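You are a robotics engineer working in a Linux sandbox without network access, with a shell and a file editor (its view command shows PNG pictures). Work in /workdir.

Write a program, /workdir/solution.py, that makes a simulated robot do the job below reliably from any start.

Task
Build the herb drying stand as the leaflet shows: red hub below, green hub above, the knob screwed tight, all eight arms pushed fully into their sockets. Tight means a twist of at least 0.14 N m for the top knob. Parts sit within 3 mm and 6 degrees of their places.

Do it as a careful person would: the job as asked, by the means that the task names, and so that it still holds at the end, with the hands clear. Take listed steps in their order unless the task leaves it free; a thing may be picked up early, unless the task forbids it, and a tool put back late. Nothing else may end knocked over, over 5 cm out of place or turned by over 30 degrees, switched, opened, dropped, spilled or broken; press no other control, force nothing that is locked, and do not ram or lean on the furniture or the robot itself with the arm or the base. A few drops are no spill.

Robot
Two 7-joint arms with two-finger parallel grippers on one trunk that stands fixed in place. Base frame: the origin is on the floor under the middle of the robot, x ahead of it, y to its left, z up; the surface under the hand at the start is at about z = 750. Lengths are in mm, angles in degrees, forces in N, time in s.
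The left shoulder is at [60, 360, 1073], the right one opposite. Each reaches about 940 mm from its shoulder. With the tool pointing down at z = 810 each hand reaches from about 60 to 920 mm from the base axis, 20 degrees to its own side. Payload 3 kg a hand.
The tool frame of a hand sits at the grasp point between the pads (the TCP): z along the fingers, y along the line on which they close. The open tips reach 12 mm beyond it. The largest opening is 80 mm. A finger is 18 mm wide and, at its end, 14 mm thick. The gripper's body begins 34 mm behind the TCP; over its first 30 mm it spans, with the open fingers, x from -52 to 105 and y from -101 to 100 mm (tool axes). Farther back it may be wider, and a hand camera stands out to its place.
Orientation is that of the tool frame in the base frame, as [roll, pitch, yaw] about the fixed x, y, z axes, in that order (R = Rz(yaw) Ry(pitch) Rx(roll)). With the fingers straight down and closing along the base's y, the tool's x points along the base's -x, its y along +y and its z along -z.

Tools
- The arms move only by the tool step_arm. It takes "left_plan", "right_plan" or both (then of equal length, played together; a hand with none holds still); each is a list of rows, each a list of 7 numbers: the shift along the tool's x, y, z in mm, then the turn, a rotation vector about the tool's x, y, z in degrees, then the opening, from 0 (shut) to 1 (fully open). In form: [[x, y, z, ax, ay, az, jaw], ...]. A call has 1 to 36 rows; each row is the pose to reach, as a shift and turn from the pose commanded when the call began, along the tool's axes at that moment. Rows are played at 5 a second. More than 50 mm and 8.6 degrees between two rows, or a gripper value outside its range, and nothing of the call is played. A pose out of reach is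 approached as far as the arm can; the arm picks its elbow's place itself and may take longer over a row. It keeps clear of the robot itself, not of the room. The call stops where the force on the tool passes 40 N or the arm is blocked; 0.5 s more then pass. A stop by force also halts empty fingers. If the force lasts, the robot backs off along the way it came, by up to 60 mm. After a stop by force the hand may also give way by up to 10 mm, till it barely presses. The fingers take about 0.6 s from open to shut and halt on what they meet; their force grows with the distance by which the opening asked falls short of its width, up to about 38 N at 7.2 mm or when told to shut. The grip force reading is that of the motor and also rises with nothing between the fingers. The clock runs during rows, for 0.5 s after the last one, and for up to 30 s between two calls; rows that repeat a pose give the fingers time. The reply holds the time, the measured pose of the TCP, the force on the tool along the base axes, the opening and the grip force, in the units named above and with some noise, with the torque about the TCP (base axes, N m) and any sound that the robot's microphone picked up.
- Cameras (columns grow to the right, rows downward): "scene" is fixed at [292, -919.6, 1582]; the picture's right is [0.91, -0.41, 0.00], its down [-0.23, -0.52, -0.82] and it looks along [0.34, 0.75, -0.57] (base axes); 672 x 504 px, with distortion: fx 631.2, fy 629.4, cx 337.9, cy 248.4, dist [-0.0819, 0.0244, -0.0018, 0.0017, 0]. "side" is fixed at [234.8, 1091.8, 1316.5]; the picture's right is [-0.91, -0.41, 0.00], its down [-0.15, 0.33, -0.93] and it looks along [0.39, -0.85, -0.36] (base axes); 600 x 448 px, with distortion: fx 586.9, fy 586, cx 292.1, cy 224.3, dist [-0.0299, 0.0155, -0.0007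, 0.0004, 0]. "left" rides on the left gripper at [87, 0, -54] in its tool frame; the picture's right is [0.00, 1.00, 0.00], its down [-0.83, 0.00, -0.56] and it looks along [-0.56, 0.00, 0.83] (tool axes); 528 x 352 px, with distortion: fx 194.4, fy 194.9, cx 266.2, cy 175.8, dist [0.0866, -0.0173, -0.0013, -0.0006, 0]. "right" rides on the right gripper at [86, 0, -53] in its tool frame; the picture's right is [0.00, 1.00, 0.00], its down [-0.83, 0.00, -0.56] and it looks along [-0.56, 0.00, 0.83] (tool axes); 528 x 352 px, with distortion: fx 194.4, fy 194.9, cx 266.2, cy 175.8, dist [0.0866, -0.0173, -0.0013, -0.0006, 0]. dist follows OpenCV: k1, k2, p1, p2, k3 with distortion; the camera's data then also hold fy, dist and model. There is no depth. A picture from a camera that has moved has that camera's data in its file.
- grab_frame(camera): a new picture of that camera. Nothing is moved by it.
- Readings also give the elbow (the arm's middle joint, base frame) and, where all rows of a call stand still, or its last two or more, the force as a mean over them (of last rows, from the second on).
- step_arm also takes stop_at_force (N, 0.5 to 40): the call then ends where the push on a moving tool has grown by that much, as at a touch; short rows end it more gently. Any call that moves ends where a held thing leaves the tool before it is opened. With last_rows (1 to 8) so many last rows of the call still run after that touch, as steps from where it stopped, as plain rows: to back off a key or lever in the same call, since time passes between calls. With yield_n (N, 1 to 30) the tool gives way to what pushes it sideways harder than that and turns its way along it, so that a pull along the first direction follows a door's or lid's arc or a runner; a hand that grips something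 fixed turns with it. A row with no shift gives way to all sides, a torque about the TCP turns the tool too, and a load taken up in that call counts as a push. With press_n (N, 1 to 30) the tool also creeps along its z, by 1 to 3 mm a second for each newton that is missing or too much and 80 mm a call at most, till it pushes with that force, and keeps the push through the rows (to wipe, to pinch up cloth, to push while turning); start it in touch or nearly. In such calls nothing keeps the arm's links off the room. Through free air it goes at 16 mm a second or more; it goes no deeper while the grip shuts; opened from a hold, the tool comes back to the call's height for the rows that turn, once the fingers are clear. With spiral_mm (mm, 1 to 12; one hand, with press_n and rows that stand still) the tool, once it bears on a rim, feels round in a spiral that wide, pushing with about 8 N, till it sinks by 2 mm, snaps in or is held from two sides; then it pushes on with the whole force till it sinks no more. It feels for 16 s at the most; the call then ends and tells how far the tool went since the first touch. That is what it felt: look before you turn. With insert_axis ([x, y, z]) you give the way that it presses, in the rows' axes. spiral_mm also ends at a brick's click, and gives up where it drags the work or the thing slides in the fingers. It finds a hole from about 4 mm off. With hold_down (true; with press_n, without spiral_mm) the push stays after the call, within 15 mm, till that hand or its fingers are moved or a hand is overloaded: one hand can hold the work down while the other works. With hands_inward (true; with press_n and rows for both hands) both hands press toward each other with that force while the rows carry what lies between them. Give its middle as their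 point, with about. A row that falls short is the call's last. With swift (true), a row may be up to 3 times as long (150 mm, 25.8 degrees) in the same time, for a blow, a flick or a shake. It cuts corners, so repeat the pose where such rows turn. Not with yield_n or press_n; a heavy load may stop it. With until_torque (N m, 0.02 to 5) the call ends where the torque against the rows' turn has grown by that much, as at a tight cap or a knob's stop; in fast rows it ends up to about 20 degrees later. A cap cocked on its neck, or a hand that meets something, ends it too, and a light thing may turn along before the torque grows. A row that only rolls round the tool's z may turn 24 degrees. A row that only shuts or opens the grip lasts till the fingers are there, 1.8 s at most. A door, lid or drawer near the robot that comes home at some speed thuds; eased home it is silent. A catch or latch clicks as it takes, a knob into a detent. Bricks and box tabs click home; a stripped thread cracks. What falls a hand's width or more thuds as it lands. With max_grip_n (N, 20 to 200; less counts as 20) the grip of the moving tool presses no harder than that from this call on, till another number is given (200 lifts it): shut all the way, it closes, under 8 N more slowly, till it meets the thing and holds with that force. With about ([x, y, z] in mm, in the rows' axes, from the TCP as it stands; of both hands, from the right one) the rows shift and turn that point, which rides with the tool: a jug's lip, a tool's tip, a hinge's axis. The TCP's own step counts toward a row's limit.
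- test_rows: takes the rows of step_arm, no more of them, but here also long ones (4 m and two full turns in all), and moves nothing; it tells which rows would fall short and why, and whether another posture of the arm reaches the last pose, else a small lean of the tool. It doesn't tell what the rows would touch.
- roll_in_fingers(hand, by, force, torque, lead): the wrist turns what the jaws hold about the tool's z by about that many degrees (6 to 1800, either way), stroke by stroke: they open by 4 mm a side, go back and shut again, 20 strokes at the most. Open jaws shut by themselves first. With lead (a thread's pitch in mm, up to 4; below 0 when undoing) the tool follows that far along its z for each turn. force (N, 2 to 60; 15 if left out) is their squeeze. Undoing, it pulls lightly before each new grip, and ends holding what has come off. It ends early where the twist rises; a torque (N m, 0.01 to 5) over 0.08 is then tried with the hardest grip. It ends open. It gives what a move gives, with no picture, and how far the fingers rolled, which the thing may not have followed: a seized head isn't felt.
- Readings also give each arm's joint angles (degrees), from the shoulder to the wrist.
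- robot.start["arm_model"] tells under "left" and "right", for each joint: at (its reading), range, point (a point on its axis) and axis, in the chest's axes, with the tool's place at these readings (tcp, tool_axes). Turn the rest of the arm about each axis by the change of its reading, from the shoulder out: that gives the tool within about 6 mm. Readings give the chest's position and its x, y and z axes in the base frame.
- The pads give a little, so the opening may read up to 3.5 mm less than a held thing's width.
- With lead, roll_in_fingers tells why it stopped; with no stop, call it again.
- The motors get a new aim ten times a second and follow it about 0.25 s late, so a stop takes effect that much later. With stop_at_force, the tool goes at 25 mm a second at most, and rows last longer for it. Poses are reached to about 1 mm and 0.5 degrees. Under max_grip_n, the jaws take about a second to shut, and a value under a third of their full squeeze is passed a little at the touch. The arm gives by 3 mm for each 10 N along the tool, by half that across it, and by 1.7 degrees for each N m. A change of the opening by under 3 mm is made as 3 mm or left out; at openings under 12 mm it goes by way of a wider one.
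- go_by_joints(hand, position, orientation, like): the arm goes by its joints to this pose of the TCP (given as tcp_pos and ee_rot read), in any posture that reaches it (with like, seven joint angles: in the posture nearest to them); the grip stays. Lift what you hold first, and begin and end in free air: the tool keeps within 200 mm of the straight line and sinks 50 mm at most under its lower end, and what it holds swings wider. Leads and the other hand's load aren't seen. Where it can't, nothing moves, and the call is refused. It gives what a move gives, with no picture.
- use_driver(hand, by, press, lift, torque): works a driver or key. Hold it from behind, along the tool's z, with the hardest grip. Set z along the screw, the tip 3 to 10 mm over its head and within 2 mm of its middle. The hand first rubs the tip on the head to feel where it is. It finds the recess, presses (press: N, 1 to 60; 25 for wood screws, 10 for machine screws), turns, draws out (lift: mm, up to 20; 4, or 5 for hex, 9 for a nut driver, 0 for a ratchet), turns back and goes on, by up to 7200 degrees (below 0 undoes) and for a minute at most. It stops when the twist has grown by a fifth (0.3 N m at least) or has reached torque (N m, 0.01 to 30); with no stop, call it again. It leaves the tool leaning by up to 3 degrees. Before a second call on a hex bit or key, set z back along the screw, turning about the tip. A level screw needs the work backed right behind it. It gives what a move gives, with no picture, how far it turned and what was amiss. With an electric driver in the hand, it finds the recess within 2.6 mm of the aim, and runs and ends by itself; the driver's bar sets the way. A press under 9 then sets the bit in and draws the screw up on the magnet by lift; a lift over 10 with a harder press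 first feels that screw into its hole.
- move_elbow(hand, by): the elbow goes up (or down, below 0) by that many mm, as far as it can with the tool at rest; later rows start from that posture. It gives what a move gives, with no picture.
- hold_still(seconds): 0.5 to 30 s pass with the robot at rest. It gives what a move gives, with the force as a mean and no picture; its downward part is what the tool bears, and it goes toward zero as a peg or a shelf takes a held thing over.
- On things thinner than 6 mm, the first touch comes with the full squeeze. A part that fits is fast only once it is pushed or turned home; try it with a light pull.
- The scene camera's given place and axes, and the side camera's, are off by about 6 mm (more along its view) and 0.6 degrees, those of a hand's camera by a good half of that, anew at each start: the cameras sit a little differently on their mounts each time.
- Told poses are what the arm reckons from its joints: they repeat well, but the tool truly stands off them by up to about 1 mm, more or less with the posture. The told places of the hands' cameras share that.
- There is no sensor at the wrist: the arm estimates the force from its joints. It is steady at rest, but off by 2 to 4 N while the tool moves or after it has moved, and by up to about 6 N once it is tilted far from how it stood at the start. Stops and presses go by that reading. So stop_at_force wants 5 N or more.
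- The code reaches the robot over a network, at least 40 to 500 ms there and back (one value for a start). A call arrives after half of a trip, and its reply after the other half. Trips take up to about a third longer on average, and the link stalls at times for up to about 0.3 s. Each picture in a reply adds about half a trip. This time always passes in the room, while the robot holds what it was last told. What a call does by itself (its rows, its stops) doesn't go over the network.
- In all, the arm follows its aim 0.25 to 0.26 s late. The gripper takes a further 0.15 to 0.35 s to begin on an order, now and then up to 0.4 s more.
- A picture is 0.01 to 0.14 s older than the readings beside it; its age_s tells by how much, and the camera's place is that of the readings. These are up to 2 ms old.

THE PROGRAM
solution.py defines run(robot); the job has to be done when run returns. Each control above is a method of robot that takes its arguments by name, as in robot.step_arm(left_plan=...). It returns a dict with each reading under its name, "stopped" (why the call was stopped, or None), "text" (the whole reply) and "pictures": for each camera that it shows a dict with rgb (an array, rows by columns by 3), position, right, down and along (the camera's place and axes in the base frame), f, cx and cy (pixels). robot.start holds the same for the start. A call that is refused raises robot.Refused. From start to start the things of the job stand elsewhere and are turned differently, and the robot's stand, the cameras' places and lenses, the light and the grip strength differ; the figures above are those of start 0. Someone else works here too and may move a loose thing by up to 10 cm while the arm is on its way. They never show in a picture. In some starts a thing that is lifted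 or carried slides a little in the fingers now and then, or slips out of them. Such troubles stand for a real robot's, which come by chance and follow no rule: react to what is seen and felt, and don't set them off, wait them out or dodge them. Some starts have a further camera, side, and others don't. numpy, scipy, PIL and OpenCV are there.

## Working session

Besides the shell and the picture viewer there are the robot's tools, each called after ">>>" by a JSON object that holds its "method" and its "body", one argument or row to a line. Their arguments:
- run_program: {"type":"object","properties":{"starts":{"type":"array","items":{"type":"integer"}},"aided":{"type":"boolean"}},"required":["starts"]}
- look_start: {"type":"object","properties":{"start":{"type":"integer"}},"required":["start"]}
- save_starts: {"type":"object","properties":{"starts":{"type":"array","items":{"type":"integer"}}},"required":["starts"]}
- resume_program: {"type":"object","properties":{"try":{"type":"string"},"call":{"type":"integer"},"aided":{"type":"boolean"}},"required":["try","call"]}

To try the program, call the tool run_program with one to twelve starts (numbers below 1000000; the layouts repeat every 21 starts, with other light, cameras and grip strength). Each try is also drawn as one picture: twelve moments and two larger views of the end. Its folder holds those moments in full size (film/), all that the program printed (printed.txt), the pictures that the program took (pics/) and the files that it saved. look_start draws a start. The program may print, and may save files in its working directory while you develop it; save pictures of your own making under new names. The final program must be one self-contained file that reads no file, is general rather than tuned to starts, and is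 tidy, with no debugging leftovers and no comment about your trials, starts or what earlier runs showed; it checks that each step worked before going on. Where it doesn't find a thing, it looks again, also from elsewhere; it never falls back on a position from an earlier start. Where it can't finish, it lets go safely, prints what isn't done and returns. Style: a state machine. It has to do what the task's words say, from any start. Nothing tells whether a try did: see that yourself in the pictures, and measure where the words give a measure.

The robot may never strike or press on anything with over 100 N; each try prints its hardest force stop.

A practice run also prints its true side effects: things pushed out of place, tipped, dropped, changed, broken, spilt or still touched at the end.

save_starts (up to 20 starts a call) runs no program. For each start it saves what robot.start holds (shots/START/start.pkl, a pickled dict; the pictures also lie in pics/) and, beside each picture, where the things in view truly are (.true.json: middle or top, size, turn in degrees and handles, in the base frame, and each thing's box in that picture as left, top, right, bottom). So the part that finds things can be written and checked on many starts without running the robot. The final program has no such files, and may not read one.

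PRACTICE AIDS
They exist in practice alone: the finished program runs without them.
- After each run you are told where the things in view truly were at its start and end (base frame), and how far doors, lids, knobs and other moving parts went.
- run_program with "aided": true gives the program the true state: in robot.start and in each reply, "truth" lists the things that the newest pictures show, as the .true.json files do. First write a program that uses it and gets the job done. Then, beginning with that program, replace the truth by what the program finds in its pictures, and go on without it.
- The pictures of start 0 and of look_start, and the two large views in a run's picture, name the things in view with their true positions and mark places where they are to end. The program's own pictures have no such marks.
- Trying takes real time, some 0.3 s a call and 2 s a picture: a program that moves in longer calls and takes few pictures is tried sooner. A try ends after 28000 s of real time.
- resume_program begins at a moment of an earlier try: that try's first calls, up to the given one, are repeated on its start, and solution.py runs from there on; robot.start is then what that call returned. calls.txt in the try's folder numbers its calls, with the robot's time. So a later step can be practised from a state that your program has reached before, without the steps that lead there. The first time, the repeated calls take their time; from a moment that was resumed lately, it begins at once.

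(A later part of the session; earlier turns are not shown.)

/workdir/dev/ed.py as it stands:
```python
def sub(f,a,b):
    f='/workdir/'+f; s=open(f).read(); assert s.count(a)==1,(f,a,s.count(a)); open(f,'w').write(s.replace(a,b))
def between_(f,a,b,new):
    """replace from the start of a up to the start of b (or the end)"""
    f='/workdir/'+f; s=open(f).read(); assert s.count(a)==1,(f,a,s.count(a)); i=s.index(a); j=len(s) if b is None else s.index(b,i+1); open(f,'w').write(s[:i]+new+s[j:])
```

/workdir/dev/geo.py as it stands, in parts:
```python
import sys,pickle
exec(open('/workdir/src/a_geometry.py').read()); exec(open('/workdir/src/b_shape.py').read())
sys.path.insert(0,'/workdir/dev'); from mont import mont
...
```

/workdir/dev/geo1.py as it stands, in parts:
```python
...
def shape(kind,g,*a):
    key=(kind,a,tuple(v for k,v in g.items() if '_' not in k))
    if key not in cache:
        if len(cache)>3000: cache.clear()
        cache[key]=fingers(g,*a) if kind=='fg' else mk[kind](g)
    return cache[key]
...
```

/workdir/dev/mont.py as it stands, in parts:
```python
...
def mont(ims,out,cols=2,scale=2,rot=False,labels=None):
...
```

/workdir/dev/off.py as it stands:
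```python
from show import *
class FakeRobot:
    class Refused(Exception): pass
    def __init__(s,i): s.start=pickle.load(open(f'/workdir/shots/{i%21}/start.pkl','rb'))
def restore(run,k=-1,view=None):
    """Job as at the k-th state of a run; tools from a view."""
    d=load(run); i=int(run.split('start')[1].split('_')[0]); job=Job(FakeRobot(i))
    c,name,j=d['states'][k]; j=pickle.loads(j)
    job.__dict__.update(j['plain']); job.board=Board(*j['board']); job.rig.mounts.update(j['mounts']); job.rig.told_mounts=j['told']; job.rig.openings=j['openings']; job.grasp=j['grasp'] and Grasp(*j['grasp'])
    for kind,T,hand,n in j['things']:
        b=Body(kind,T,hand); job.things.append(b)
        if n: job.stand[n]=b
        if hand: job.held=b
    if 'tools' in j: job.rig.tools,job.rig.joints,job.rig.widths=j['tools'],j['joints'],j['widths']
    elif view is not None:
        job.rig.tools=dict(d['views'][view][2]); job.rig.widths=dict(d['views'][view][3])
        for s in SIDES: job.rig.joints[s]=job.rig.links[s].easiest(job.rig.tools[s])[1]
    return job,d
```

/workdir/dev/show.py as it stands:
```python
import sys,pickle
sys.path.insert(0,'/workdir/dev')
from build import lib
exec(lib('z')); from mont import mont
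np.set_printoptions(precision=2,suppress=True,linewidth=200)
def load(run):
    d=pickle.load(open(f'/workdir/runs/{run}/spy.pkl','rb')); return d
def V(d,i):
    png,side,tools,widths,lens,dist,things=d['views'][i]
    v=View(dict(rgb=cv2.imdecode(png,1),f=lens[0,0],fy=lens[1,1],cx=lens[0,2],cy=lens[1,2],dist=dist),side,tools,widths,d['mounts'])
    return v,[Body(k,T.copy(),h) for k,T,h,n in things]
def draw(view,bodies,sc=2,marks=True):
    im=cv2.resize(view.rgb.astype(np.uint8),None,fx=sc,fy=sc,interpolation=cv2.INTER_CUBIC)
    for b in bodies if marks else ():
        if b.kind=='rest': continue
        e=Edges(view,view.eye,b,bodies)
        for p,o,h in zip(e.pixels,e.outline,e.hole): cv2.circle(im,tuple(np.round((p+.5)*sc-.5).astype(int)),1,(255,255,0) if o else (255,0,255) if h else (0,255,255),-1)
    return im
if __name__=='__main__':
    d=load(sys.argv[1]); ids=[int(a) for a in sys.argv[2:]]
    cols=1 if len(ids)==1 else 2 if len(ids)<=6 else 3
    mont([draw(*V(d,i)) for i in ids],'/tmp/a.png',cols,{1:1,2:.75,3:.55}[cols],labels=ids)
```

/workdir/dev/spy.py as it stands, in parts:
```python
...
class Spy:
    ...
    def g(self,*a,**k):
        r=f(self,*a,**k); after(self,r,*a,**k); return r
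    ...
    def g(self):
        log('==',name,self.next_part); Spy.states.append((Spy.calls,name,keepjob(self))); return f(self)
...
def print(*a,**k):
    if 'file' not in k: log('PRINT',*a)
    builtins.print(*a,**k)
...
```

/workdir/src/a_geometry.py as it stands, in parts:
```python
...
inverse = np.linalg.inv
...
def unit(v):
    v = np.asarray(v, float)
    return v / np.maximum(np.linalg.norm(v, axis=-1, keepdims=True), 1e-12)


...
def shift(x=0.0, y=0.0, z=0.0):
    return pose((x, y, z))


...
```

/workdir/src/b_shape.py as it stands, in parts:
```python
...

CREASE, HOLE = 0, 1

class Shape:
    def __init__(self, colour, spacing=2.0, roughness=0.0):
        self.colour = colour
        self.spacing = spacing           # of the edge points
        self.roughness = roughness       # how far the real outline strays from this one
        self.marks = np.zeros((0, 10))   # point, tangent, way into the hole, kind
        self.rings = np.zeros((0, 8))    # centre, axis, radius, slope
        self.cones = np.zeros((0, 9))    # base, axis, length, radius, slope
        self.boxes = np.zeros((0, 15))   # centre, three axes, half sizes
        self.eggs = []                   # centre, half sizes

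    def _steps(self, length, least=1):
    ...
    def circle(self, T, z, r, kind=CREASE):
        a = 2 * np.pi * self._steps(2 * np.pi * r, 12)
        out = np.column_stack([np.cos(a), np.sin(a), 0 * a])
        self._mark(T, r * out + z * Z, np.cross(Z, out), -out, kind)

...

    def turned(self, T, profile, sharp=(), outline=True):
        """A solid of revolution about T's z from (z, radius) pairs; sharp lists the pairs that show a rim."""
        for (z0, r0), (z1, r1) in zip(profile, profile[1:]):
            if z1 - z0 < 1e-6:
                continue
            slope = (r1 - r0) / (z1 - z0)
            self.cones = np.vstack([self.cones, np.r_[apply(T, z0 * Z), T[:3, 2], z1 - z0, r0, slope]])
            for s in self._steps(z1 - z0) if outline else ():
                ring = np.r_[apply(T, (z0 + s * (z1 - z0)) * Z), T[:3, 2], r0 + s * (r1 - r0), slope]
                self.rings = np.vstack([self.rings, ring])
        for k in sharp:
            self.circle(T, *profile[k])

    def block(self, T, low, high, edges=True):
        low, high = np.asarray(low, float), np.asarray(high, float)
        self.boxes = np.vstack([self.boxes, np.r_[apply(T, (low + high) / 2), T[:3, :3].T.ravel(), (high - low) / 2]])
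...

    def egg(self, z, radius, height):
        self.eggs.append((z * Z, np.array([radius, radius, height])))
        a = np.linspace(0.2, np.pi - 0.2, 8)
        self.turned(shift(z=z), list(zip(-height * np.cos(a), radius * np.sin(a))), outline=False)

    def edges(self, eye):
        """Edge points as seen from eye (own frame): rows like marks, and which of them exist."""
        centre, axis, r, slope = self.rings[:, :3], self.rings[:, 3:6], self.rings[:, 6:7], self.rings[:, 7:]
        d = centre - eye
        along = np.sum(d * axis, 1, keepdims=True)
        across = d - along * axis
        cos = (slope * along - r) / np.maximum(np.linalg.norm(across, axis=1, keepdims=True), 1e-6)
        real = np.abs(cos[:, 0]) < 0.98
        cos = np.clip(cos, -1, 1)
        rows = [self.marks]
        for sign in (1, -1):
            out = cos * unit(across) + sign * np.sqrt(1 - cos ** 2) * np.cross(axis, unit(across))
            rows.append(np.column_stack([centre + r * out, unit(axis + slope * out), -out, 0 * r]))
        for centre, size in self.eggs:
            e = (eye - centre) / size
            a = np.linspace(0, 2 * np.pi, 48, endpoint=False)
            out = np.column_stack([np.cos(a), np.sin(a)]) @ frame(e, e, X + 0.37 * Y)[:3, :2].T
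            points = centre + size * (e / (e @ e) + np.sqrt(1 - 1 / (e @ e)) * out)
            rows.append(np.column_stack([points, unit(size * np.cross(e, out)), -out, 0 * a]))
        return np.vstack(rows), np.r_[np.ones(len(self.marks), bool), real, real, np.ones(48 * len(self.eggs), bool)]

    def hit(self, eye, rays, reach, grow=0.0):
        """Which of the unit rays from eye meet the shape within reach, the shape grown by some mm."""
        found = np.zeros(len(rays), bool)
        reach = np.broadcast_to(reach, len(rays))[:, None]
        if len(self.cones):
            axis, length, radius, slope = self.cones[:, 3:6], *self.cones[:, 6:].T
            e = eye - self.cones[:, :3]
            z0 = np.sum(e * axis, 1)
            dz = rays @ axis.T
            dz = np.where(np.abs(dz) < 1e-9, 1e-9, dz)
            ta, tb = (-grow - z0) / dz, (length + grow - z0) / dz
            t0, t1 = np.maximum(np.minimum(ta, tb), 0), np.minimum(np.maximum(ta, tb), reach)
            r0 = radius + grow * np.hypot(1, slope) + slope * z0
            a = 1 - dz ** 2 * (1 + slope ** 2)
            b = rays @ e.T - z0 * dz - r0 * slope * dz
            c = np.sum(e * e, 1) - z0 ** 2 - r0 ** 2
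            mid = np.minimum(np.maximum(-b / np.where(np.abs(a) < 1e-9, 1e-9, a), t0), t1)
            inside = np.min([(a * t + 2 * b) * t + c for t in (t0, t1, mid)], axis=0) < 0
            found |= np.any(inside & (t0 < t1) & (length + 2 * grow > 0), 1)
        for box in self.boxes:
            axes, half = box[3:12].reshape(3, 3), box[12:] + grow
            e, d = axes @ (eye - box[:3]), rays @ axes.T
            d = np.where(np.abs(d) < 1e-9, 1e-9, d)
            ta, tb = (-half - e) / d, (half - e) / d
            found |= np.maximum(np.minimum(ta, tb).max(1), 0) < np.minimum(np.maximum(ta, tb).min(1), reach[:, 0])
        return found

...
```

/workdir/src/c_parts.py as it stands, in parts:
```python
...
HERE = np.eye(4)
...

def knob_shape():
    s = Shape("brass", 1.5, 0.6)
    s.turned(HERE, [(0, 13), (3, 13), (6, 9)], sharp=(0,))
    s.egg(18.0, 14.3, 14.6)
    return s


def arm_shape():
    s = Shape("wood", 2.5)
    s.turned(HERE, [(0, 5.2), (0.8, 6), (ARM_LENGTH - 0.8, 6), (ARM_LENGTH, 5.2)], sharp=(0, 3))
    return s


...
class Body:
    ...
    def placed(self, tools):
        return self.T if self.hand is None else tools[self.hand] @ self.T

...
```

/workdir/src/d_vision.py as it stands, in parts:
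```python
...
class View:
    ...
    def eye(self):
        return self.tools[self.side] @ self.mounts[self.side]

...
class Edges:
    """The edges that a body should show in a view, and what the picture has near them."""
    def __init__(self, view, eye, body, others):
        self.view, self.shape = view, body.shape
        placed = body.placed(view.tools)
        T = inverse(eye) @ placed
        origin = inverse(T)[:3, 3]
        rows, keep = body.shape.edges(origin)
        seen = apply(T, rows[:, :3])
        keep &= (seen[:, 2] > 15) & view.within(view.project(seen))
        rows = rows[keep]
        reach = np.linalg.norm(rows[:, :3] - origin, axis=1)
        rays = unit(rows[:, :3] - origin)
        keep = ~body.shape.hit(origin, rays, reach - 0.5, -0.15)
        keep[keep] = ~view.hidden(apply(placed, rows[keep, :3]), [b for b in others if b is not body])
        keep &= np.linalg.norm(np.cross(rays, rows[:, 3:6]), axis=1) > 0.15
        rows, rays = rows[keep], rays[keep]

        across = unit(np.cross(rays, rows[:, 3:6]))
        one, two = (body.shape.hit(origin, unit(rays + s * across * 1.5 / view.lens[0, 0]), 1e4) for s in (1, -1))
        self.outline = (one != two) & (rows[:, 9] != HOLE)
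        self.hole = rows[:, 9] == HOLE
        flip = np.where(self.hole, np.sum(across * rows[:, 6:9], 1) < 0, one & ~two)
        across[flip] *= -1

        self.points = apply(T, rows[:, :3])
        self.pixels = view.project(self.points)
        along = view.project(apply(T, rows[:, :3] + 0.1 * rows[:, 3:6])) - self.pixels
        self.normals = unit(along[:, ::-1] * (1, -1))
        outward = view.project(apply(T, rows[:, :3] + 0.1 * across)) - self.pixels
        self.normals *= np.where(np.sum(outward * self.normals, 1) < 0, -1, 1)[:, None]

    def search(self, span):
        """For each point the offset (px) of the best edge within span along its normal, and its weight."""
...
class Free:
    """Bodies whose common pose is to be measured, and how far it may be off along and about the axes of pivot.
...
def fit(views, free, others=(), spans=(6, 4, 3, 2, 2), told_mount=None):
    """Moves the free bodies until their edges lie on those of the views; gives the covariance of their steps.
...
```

```bash
cd /workdir; sed -n '/put_in knob/,$p' runs/022_start13/log.txt | cut -c1-330 | head -60; echo; tail -5 runs/022_start7/log.txt | cut -c1-250; grep -h "height\|PRINT" runs/022_start5/log.txt runs/022_start1/log.txt | cut -c1-120
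```

```text
[ 352| 439.2|c221|v73] == put_in knob
[ 355| 443.1|c224|v74]   measure knob [74] 0.92 [55] [-0.29 -0.02  0.18 -0.26 -1.52  0.06]
[ 355| 443.1|c224|v74]   fit [74] green [0.85] [254] [-1.14  0.77  0.01  0.55  0.2   0.  ] knob [0.93] [56] [ 0.37  0.   -0.27 -0.25 -0.92  0.06]
[ 355| 443.1|c224|v74]   gauge doubt 1.984
[ 357| 445.1|c226|v75]   fit [75] green [0.82] [244] [-0.5   0.25 -0.36  0.05  0.18 -0.02] knob [0.93] [56] [ 0.58 -0.01 -0.54 -0.14 -1.61  0.03]
[ 357| 445.1|c226|v75]   gauge doubt 1.09
[ 360| 445.1|c226|v75]   vantage left n6 far183 rise15 head152 lean46 3.2s
[ 365| 453.4|c229|v76]   fit [75, 76] green [0.82, 0.75] [242 201] [ 0.18 -0.42 -0.12 -0.14 -0.03 -0.13] knob [0.9, 0.92] [58 40] [-2.15  0.08  1.84  0.89  4.82 -0.16]
[ 365| 453.4|c229|v76]   gauge doubt 0.582
[ 367| 453.4|c229|v76]   vantage left n6 far180 rise13 head154 lean74 2.5s
[ 370| 458.1|c231|v77]   fit [75, 76, 77] green [0.82, 0.73, 0.76] [241 202 205] [ 0.22 -0.23 -0.04 -0.16 -0.04 -0.11] knob [0.84, 0.94, 0.95] [57 41 40] [-0.8   0.25  0.34  1.21  2.25 -0.32]
[ 370| 458.1|c231|v77]   gauge doubt 0.443
[ 374| 459.7|c234|v79]   fit [76, 78, 79] green [0.73, 0.75, 0.82] [202 203 241] [ 0.09  0.08 -0.07 -0.05 -0.01  0.1 ] knob [0.92, 0.92, 0.84] [43 42 57] [-0.11  0.07  0.07  0.31 -0.82 -0.1 ]
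[ 374| 459.7|c234|v79]   gauge doubt 0.387
[ 377| 462.0|c237|v81]   fit [80, 81] green [0.77, 0.81] [193 211] [-0.68 -0.88  0.04  0.44 -0.05  0.29] knob [0.94, 0.85] [39 54] [ 0.14 -0.15 -0.5   1.07  1.89 -0.28]
[ 377| 462.0|c237|v81]   height 7.3 F [0.  0.8 4.2]
[ 379| 465.8|c240|v82]   measure green [82] 0.75 [204] [ 0.14 -0.44 -0.06 -0.37  0.03 -0.01]
[ 379| 465.8|c240|v82]   measure knob [82] 0.90 [74] [ 0.03  0.16 -0.3   0.07 -0.13 -0.  ]
[ 379| 465.8|c240|v82] PRINT knob: in place
[ 379| 465.8|c240|v82] == tighten red arm 1
[ 383| 474.1|c245|v83]   measure green [83] 0.92 [178] [-0.58  1.52 -0.13  0.18 -0.26  0.2 ]
[ 383| 474.1|c245|v83]   measure knob [83] 0.98 [66] [ 0.16  0.02  0.97 -0.14 -0.13 -0.  ]
[ 409| 477.0|c247|v83]   TEXT roll_in_fingers ['fingers rolled: 720.0', 'strokes: 6']
[ 410| 527.9|c248|v84]   measure green [84] 0.89 [179] [-0.25 -0.64  0.05  0.33  0.09 -2.58]
[ 410| 527.9|c248|v84]   measure knob [84] 0.90 [66] [-0.16  0.23 -1.95  0.02  0.    0.  ]
[ 436| 529.6|c250|v84]   TEXT roll_in_fingers ['fingers rolled: 720.0', 'strokes: 6']
[ 437| 579.3|c251|v85]   measure green [85] 0.95 [164] [ 0.06  0.01  0.2   0.14  0.02 -0.06]
[ 437| 579.3|c251|v85]   measure knob [85] 0.92 [66] [ 0.07  0.16 -1.72  0.03 -0.1  -0.  ]
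[ 470| 581.1|c253|v85]   TEXT roll_in_fingers ['fingers rolled: 720.0', 'strokes: 6']
[ 471| 630.8|c254|v86]   measure green [86] 0.95 [162] [-0.28 -0.41  0.08 -0.    0.02  0.21]
[ 471| 630.8|c254|v86]   measure knob [86] 0.91 [66] [ 0.31  0.11 -1.57  0.09 -0.16 -0.  ]
[ 490| 632.6|c256|v86]   STOP roll_in_fingers the twist at the wrist rose to the torque asked for [array([ 0.2, -0.8, -0.1]), array([1.1, 0.5, 0. ])]
[ 490| 632.6|c256|v86]   TEXT roll_in_fingers ['fingers rolled: 215.0', 'strokes: 4']
[ 491| 658.5|c257|v87]   measure green [87] 0.95 [167] [ 0.06  0.15  0.05  0.18 -0.21  1.58]
[ 491| 658.5|c257|v87]   measure knob [87] 0.90 [66] [ 0.26  0.17 -0.52  0.05 -0.13 -0.  ]
[ 498| 660.3|c259|v87]   STOP roll_in_fingers the twist at the wrist rose to the torque asked for [array([ 0.3, -0.8,  0. ]), array([-1.1,  0.9,  0.3])]
[ 498| 660.3|c259|v87]   TEXT roll_in_fingers ['fingers rolled: 9.0', 'strokes: 2']
[ 498| 672.6|c260|v88]   measure green [88] 0.96 [147] [-0.33 -0.   -0.02 -0.32  0.33  0.13]
[ 499| 672.6|c260|v88]   measure knob [88] 0.90 [67] [ 0.31  0.06 -0.16 -0.02 -0.12 -0.  ]
[ 506| 674.6|c262|v88]   STOP roll_in_fingers the twist at the wrist rose to the torque asked for [array([ 0.2, -0.8,  0.2]), array([-0.1,  1.9,  0.9])]
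[ 506| 674.6|c262|v88]   TEXT roll_in_fingers ['fingers rolled: 2.0', 'strokes: 2']
[ 506| 686.5|c263|v89]   measure green [89] 0.94 [150] [ 0.09 -0.38  0.01 -0.05 -0.17  0.64]
[ 506| 686.5|c263|v89]   measure knob [89] 0.92 [66] [ 0.34  0.05 -0.02 -0.04 -0.12 -0.  ]
[ 513| 688.0|c265|v89]   STOP roll_in_fingers the twist at the wrist rose to the torque asked for [array([-0.5, -1. , -0.5]), array([-1.4,  0.2,  1. ])]
[ 513| 688.0|c265|v89]   TEXT roll_in_fingers ['fingers rolled: 2.0', 'strokes: 2']
[ 514| 699.9|c266|v90]   measure green [90] 0.96 [145] [-0.16  0.09  0.03 -0.01  0.14  0.01]
[ 514| 699.9|c266|v90]   measure knob [90] 0.93 [67] [ 0.34  0.07 -0.12 -0.03 -0.12 -0.  ]
[ 522| 701.4|c268|v90]   STOP roll_in_fingers the twist at the wrist rose to the torque asked for [array([-0.4, -1.2, -0.6]), array([-0.5,  1.2,  1. ])]
[ 522| 701.4|c268|v90]   TEXT roll_in_fingers ['fingers rolled: 8.0', 'strokes: 2']
[ 523| 713.7|c269|v91]   measure green [91] 0.96 [138] [ 0.16  0.31 -0.06  0.09 -0.12 -0.73]
[ 523| 713.7|c269|v91]   measure knob [91] 0.93 [66] [ 0.36  0.05  0.02 -0.06 -0.11 -0.  ]
[ 529| 715.1|c271|v91]   STOP roll_in_fingers the twist at the wrist rose to the torque asked for [array([ 0.4, -1.5,  0.2]), array([-0.3,  2. ,  1.4])]
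[ 529| 715.1|c271|v91]   TEXT roll_in_fingers ['fingers rolled: 9.0', 'strokes: 2']
[ 530| 727.1|c272|v92]   measure green [92] 0.97 [144] [-0.11 -0.22 -0.19  0.01  0.03 -0.23]
[ 530| 727.1|c272|v92]   measure knob [92] 0.89 [66] [ 0.32  0.06  0.13 -0.03 -0.12 -0.  ]
[ 537| 729.1|c274|v92]   STOP roll_in_fingers the twist at the wrist rose to the torque asked for [array([ 0. , -0.9,  0.3]), array([0.8, 0.6, 0.5])]
[ 537| 729.1|c274|v92]   TEXT roll_in_fingers ['fingers rolled: 2.0', 'strokes: 2']
[ 538| 741.3|c275|v93]   measure green [93] 0.91 [162] [ 0.13 -0.38  0.04 -0.09  0.03  0.94]
[ 538| 741.3|c275|v93]   measure knob [93] 0.93 [66] [ 0.32  0.1  -0.09 -0.02 -0.11 -0.  ]
[ 544| 743.2|c277|v93]   STOP roll_in_fingers the twist at the wrist rose to the torque asked for [array([ 0. , -0.9,  0.2]), array([ 0. ,  0.3, -2.2])]

[ 152| 160.1|c46|v15]   plan knob [900.84  74.13 767.07] NONE
[ 154| 164.2|c47|v15]   vantage left n6 far169 rise68 head177 lean20 1.8s
[ 157| 169.0|c49|v16]   measure knob [16] 0.48 [65] [ 2.74  4.03  0.    0.01 -0.05  0.  ]
[ 158| 169.0|c49|v16]   plan knob [903.96  82.12 764.05] NONE
[ 158| 169.0|c49|v16] PRINT gather: the knob lies where no hand can take it
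[ 182| 189.3|c82|v26]   height 14.3 F [-0.8  0.2 -1.4]
[ 185| 191.8|c85|v28]   height -1.1 F [-1.   0.3  1.8]
[ 187| 194.5|c88|v29] PRINT post: in place
[ 218| 237.5|c118|v39]   height 73.7 F [ 2.2 -0.9  0.4]
[ 222| 240.3|c121|v41]   height 50.4 F [ 0.6 -0.9 -0.1]
[ 224| 243.3|c124|v42] PRINT red: in place
[ 264| 291.6|c155|v53]   height 48.3 F [ 2.7 -0.7 -0.5]
[ 267| 294.4|c158|v55]   height 24.3 F [ 1.2  0.6 -1. ]
[ 269| 297.4|c161|v56] PRINT spacer: in place
[ 316| 357.1|c200|v67]   height 17.7 F [ 0.9 -0.1 -3.4]
[ 319| 359.5|c203|v69]   height 1.4 F [-0.1  0.3 -1.9]
[ 321| 362.6|c206|v70] PRINT green: in place
[ 363| 412.7|c237|v81]   height 6.7 F [ 2.  -0.8  3.9]
[ 365| 415.6|c240|v82] PRINT knob: in place
[ 550| 738.9|c281|v94] PRINT tighten: the knob does not come tight
[ 191| 204.9|c83|v26]   height 15.6 F [-2.7  1.   0.8]
[ 194| 207.5|c86|v28]   height 0.1 F [-2.1  0.5  3.6]
[ 196| 210.6|c89|v29] PRINT post: in place
[ 230| 258.4|c118|v39]   height 73.7 F [-0.6  3.5 -0.3]
[ 233| 261.7|c121|v41]   height 49.8 F [-0.5  2.4  0.6]
[ 235| 264.8|c124|v42] PRINT red: in place
[ 279| 319.7|c156|v53]   height 48.1 F [ 0.6  2.3 -0.2]
[ 282| 323.0|c159|v55]   height 23.8 F [ 0.9  3.  -1.3]
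[ 284| 326.4|c162|v56] PRINT spacer: in place
[ 321| 379.6|c195|v67]   height 18.8 F [0.1 2.6 1.6]
[ 324| 382.2|c198|v69]   height 1.7 F [-0.9  3.3 -0.1]
[ 327| 385.8|c201|v70] PRINT green: in place
[ 369| 441.3|c234|v81]   height 7.0 F [0.5 3.1 2.1]
[ 372| 444.5|c237|v82] PRINT knob: in place
[ 553| 768.8|c279|v94] PRINT tighten: the knob does not come tight
```

```bash
cd /workdir && cat > /tmp/q.py <<'EOF'
import sys; sys.path.insert(0,'/workdir/dev')
from off import *
def crop(run,i,kind,r=60,sc=4):
    d=load(run); v,bs=V(d,i); b=[b for b in bs if b.kind==kind][0]
    e=Edges(v,v.eye,b,bs); c=e.pixels.mean(0); x0,y0=(c-r).astype(int).clip(0)
    im=draw(v,bs,sc)[y0*sc:(y0+2*r)*sc,x0*sc:(x0+2*r)*sc]; return cv2.copyMakeBorder(im,0,2*r*sc-im.shape[0],0,2*r*sc-im.shape[1],0)
mont([crop('022_start13',i,'knob') for i in (75,77,82,83,87)]+[crop('022_start5',88,'knob')],'/tmp/a.png',3,1)
EOF
python3 /tmp/q.py
```

```text
(no output)
```

View /tmp/a.png

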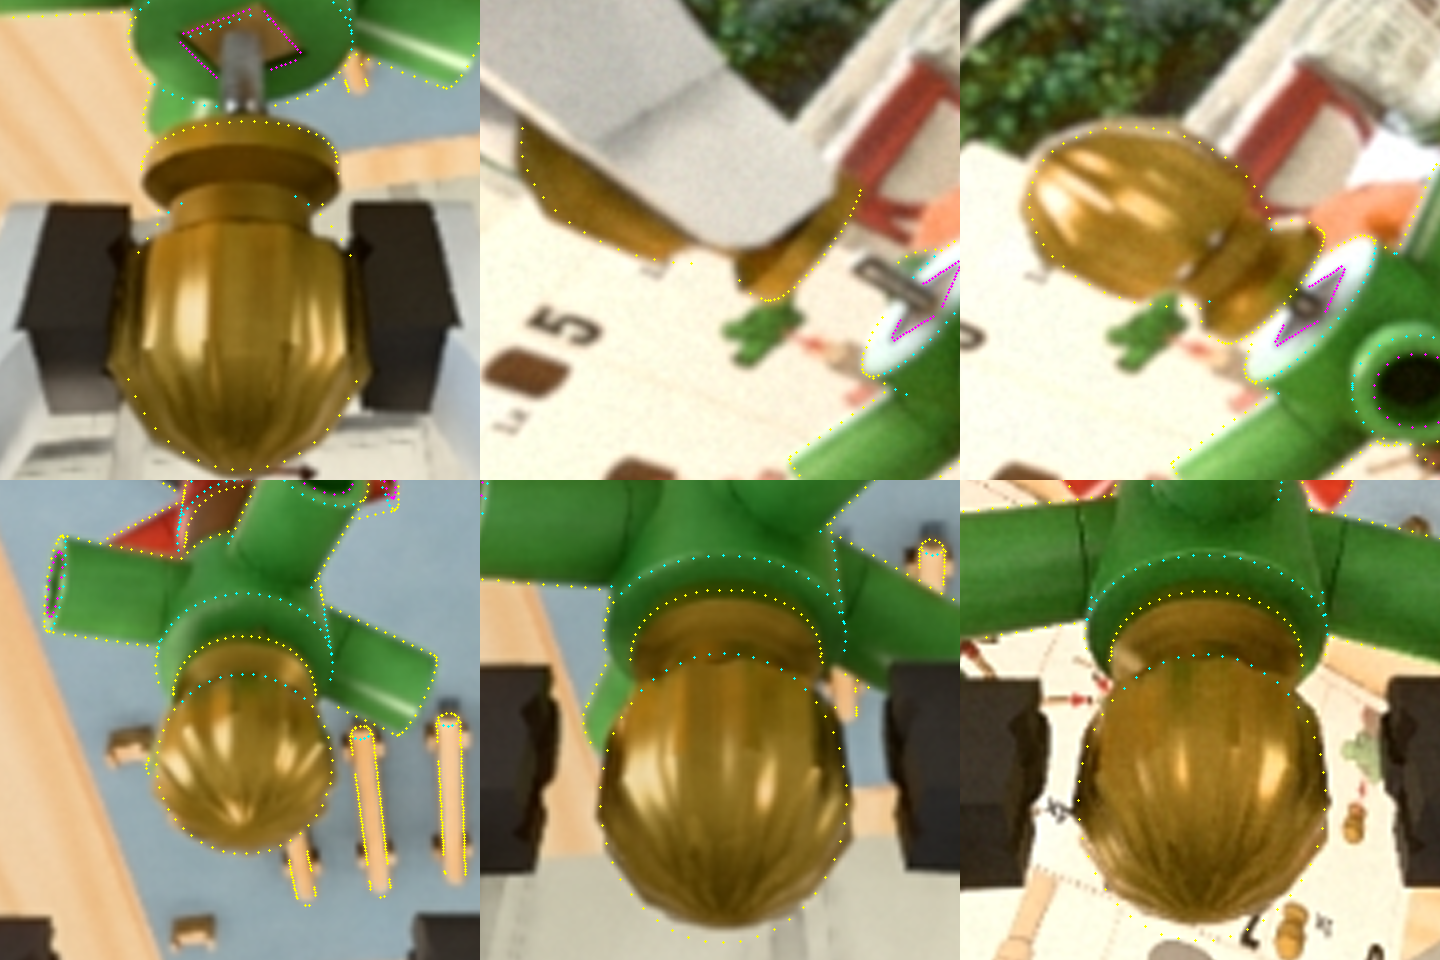

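```bash
cd /workdir && python3 - <<'EOF'
import sys; sys.path.insert(0,'/workdir/dev')
from ed import *
sub('src/b_shape.py','CREASE, HOLE = 0, 1','CREASE, HOLE, SMOOTH = 0, 1, 2   # a smooth edge shows only as part of the outline')
sub('src/b_shape.py','''        self.eggs = []                   # centre, half sizes
''','')
between_('src/b_shape.py','    def egg(self','    def edges(','')
between_('src/b_shape.py','        for centre, size in self.eggs:','    def hit(','''        return np.vstack(rows), np.r_[np.ones(len(self.marks), bool), real, real]

''')
sub('src/b_shape.py','def turned(self, T, profile, sharp=(), outline=True):','def turned(self, T, profile, sharp=(), smooth=(), outline=True):')
sub('src/b_shape.py','sharp lists the pairs that show a rim."""','sharp and smooth list those that show as rims."""')
sub('src/b_shape.py','''            self.circle(T, *profile[k])
''','''            self.circle(T, *profile[k])
        for k in smooth:
            self.circle(T, *profile[k], SMOOTH)
''')
sub('src/d_vision.py','''        self.outline = (one != two) & (rows[:, 9] != HOLE)
        self.hole = rows[:, 9] == HOLE
        flip = np.where(self.hole, np.sum(across * rows[:, 6:9], 1) < 0, one & ~two)
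        across[flip] *= -1
''','''        across[np.where(rows[:, 9] == HOLE, np.sum(across * rows[:, 6:9], 1) < 0, one & ~two)] *= -1
        keep = rows[:, 9] != SMOOTH
        keep[~keep] = ~body.shape.hit(origin, unit(rays + across * 0.3 / view.lens[0, 0])[~keep], 1e4)
        rows, across = rows[keep], across[keep]
        self.hole = rows[:, 9] == HOLE
        self.outline = (one != two)[keep] & ~self.hole
''')
between_('src/c_parts.py','def knob_shape():','def arm_shape','''def knob_shape():
    s = Shape("brass", 1.5, 0.4)
    s.turned(HERE, [(0, 13), (4, 13), (4.1, 9), (9, 9), (9.1, 12), (20, 14.5), (26, 11.5), (30, 6.5), (32, 0.5)],
             sharp=(0,), smooth=(1, 4, 5, 6, 7))
    return s


''')
EOF
cat > /tmp/q.py <<'EOF'
import sys; sys.path.insert(0,'/workdir/dev')
from off import *
def mk(p):
    s=Shape('brass',1.5,.4)
    s.turned(HERE,[(0,p[0]),(p[1],p[0]),(p[1]+.1,p[2]),(p[3],p[2]),(p[3]+.1,p[4]),(15,p[5]),(p[6],p[7]),(26,p[8]),(29.5,p[9]),(p[10],.5)],sharp=(0,),smooth=(1,4,5,6,7,8)); return s
p=np.array([13,4,9,9,12,13.6,20,14.5,11.5,6.8,32.])
S=[]
for run in ('022_start13','022_start5','022_start1'):
    d=load(run)
    for i in range(68,len(d['views'])-4):
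        v,bs=V(d,i); k=[b for b in bs if b.kind=='knob'][0]; g=[b for b in bs if b.kind=='green'][0]
        if k.hand is None and k.T[2,3]>900:
            h=(inverse(g.T)@k.T)[2,3]-26
            if h<2.4: S.append((v,bs,k,g.T@shift(z=26),[.3,.3,.05,.3,.3,.1]))
            elif h>6.5: S.append((v,bs,k,g.T@shift(z=33.1),[.3,.3,.3,.3,.3,.1]))
        elif len(Edges(v,v.eye,k,bs).points)>40 and np.linalg.norm(k.placed(v.tools)[:3,3]-v.eye[:3,3])<190 and i>70:
            S.append((v,bs,k,k.T,[1,1,1,1.5,1.5,.1] if k.hand else [2,2,.2,.1,.1,.1]))
print(len(S))
def cost(p,refit=False):
    sh=mk(p); c=n=0
    for j,(v,bs,k,T,sp) in enumerate(S):
        k.shape=sh
        if refit: k.T=T; fit([v],[Free([k],sp)],bs,(3,2,2))
        e=Edges(v,v.eye,k,bs); o,w=e.search(3); m=e.outline&(w>.1); mm=o[m]*e.points[m,2]/v.lens[0,0]
        c+=np.sum(np.log1p((mm/.5)**2)); n+=m.sum()
    return c/n
for it in range(4):
    best=cost(p,True); print(it,best,p,flush=True)
    for i in range(len(p)):
        for st in (.5,-.5) if it<2 else (.25,-.25):
            for rep in range(3):
                q=p.copy(); q[i]+=st; c=cost(q)
                if c<best: best,p=c,q
                else: break
print(cost(p,True),p)
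def crop(v,bs,k,r=60,sc=4):
    e=Edges(v,v.eye,k,bs); c=e.pixels.mean(0); x0,y0=(c-r).astype(int).clip(0)
    im=draw(v,bs,sc)[y0*sc:(y0+2*r)*sc,x0*sc:(x0+2*r)*sc]; return cv2.copyMakeBorder(im,0,2*r*sc-im.shape[0],0,2*r*sc-im.shape[1],0)
mont([crop(*s[:3]) for s in S[::len(S)//12][:12]],'/tmp/a.png',4,.8)
EOF
OMP_NUM_THREADS=1 python3 /tmp/q.py
```

```text
51
0 0.7978768842900551 [13.   4.   9.   9.  12.  13.6 20.  14.5 11.5  6.8 32. ]
1 0.6736163877671562 [13.   4.   9.   8.5 12.  14.6 21.5 14.5 11.5  7.3 33. ]
2 0.6573360350866673 [13.   4.  10.5  8.5 12.  14.6 22.5 14.5 11.5  7.3 33. ]
3 0.6459744203862898 [13.    4.   10.5   8.25 11.75 14.6  22.75 14.5  11.75  7.3  33.  ]
0.6345114970943805 [13.    4.   10.5   8.25 11.75 14.6  22.75 14.75 11.75  7.55 33.25]
```

View /tmp/a.png

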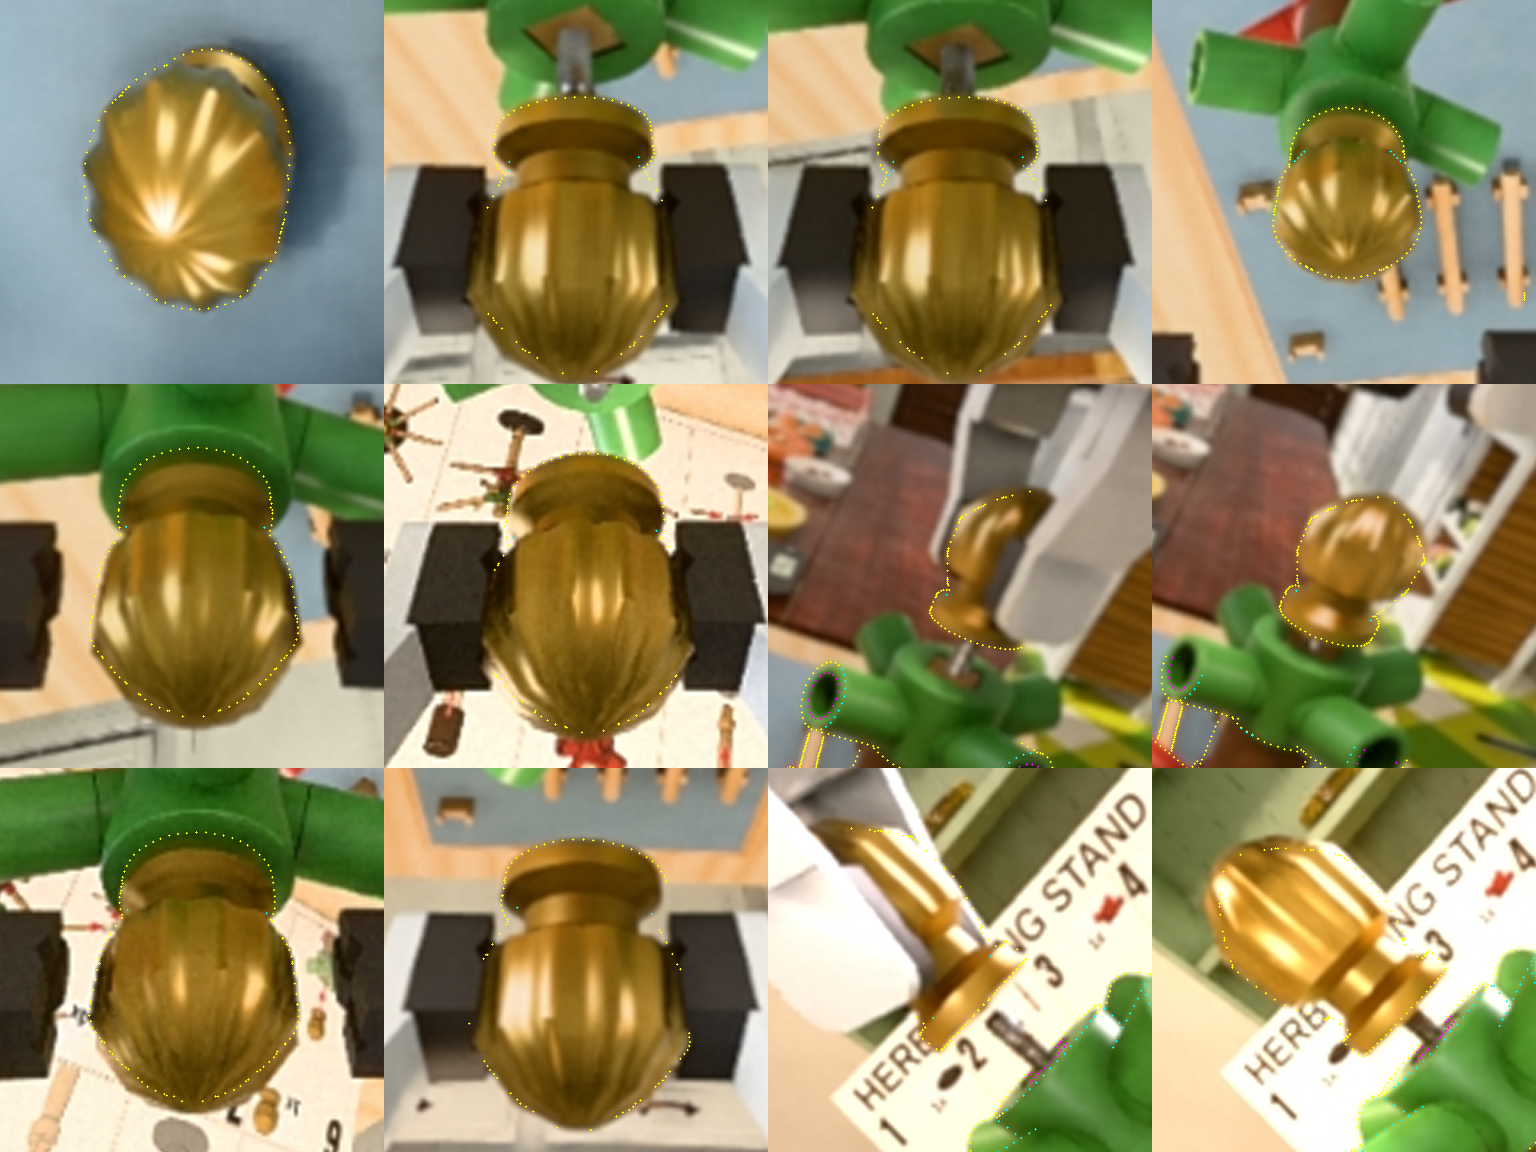

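```bash
cd /workdir && sed -i 's/if h<2.4: S.append.*/if h<2.4: pass/; s/^p=np.array.*/p=np.array([13,4,9.5,10,12.5,14.3,22.5,14.8,11.8,7.3,32.5])/' /tmp/q.py && sed -i "s/    for i in range(len(p)):/    for i in range(1,len(p)):/" /tmp/q.py && OMP_NUM_THREADS=1 python3 /tmp/q.py
```

```text
39
0 0.6890987957878025 [13.   4.   9.5 10.  12.5 14.3 22.5 14.8 11.8  7.3 32.5]
1 0.6044227319440109 [13.   4.  11.  10.  11.  14.8 22.5 14.8 12.8  8.3 33. ]
2 0.5325678450005894 [13.   4.  11.5 10.5 11.  14.8 22.5 14.8 12.8  9.8 34.5]
3 0.5063557097374786 [13.    3.75 11.75 10.25 11.25 14.55 22.25 14.8  13.05  9.8  34.5 ]
0.4998560741670993 [13.    3.5  11.75 10.25 11.25 14.55 22.5  14.8  13.3   9.8  34.5 ]
```

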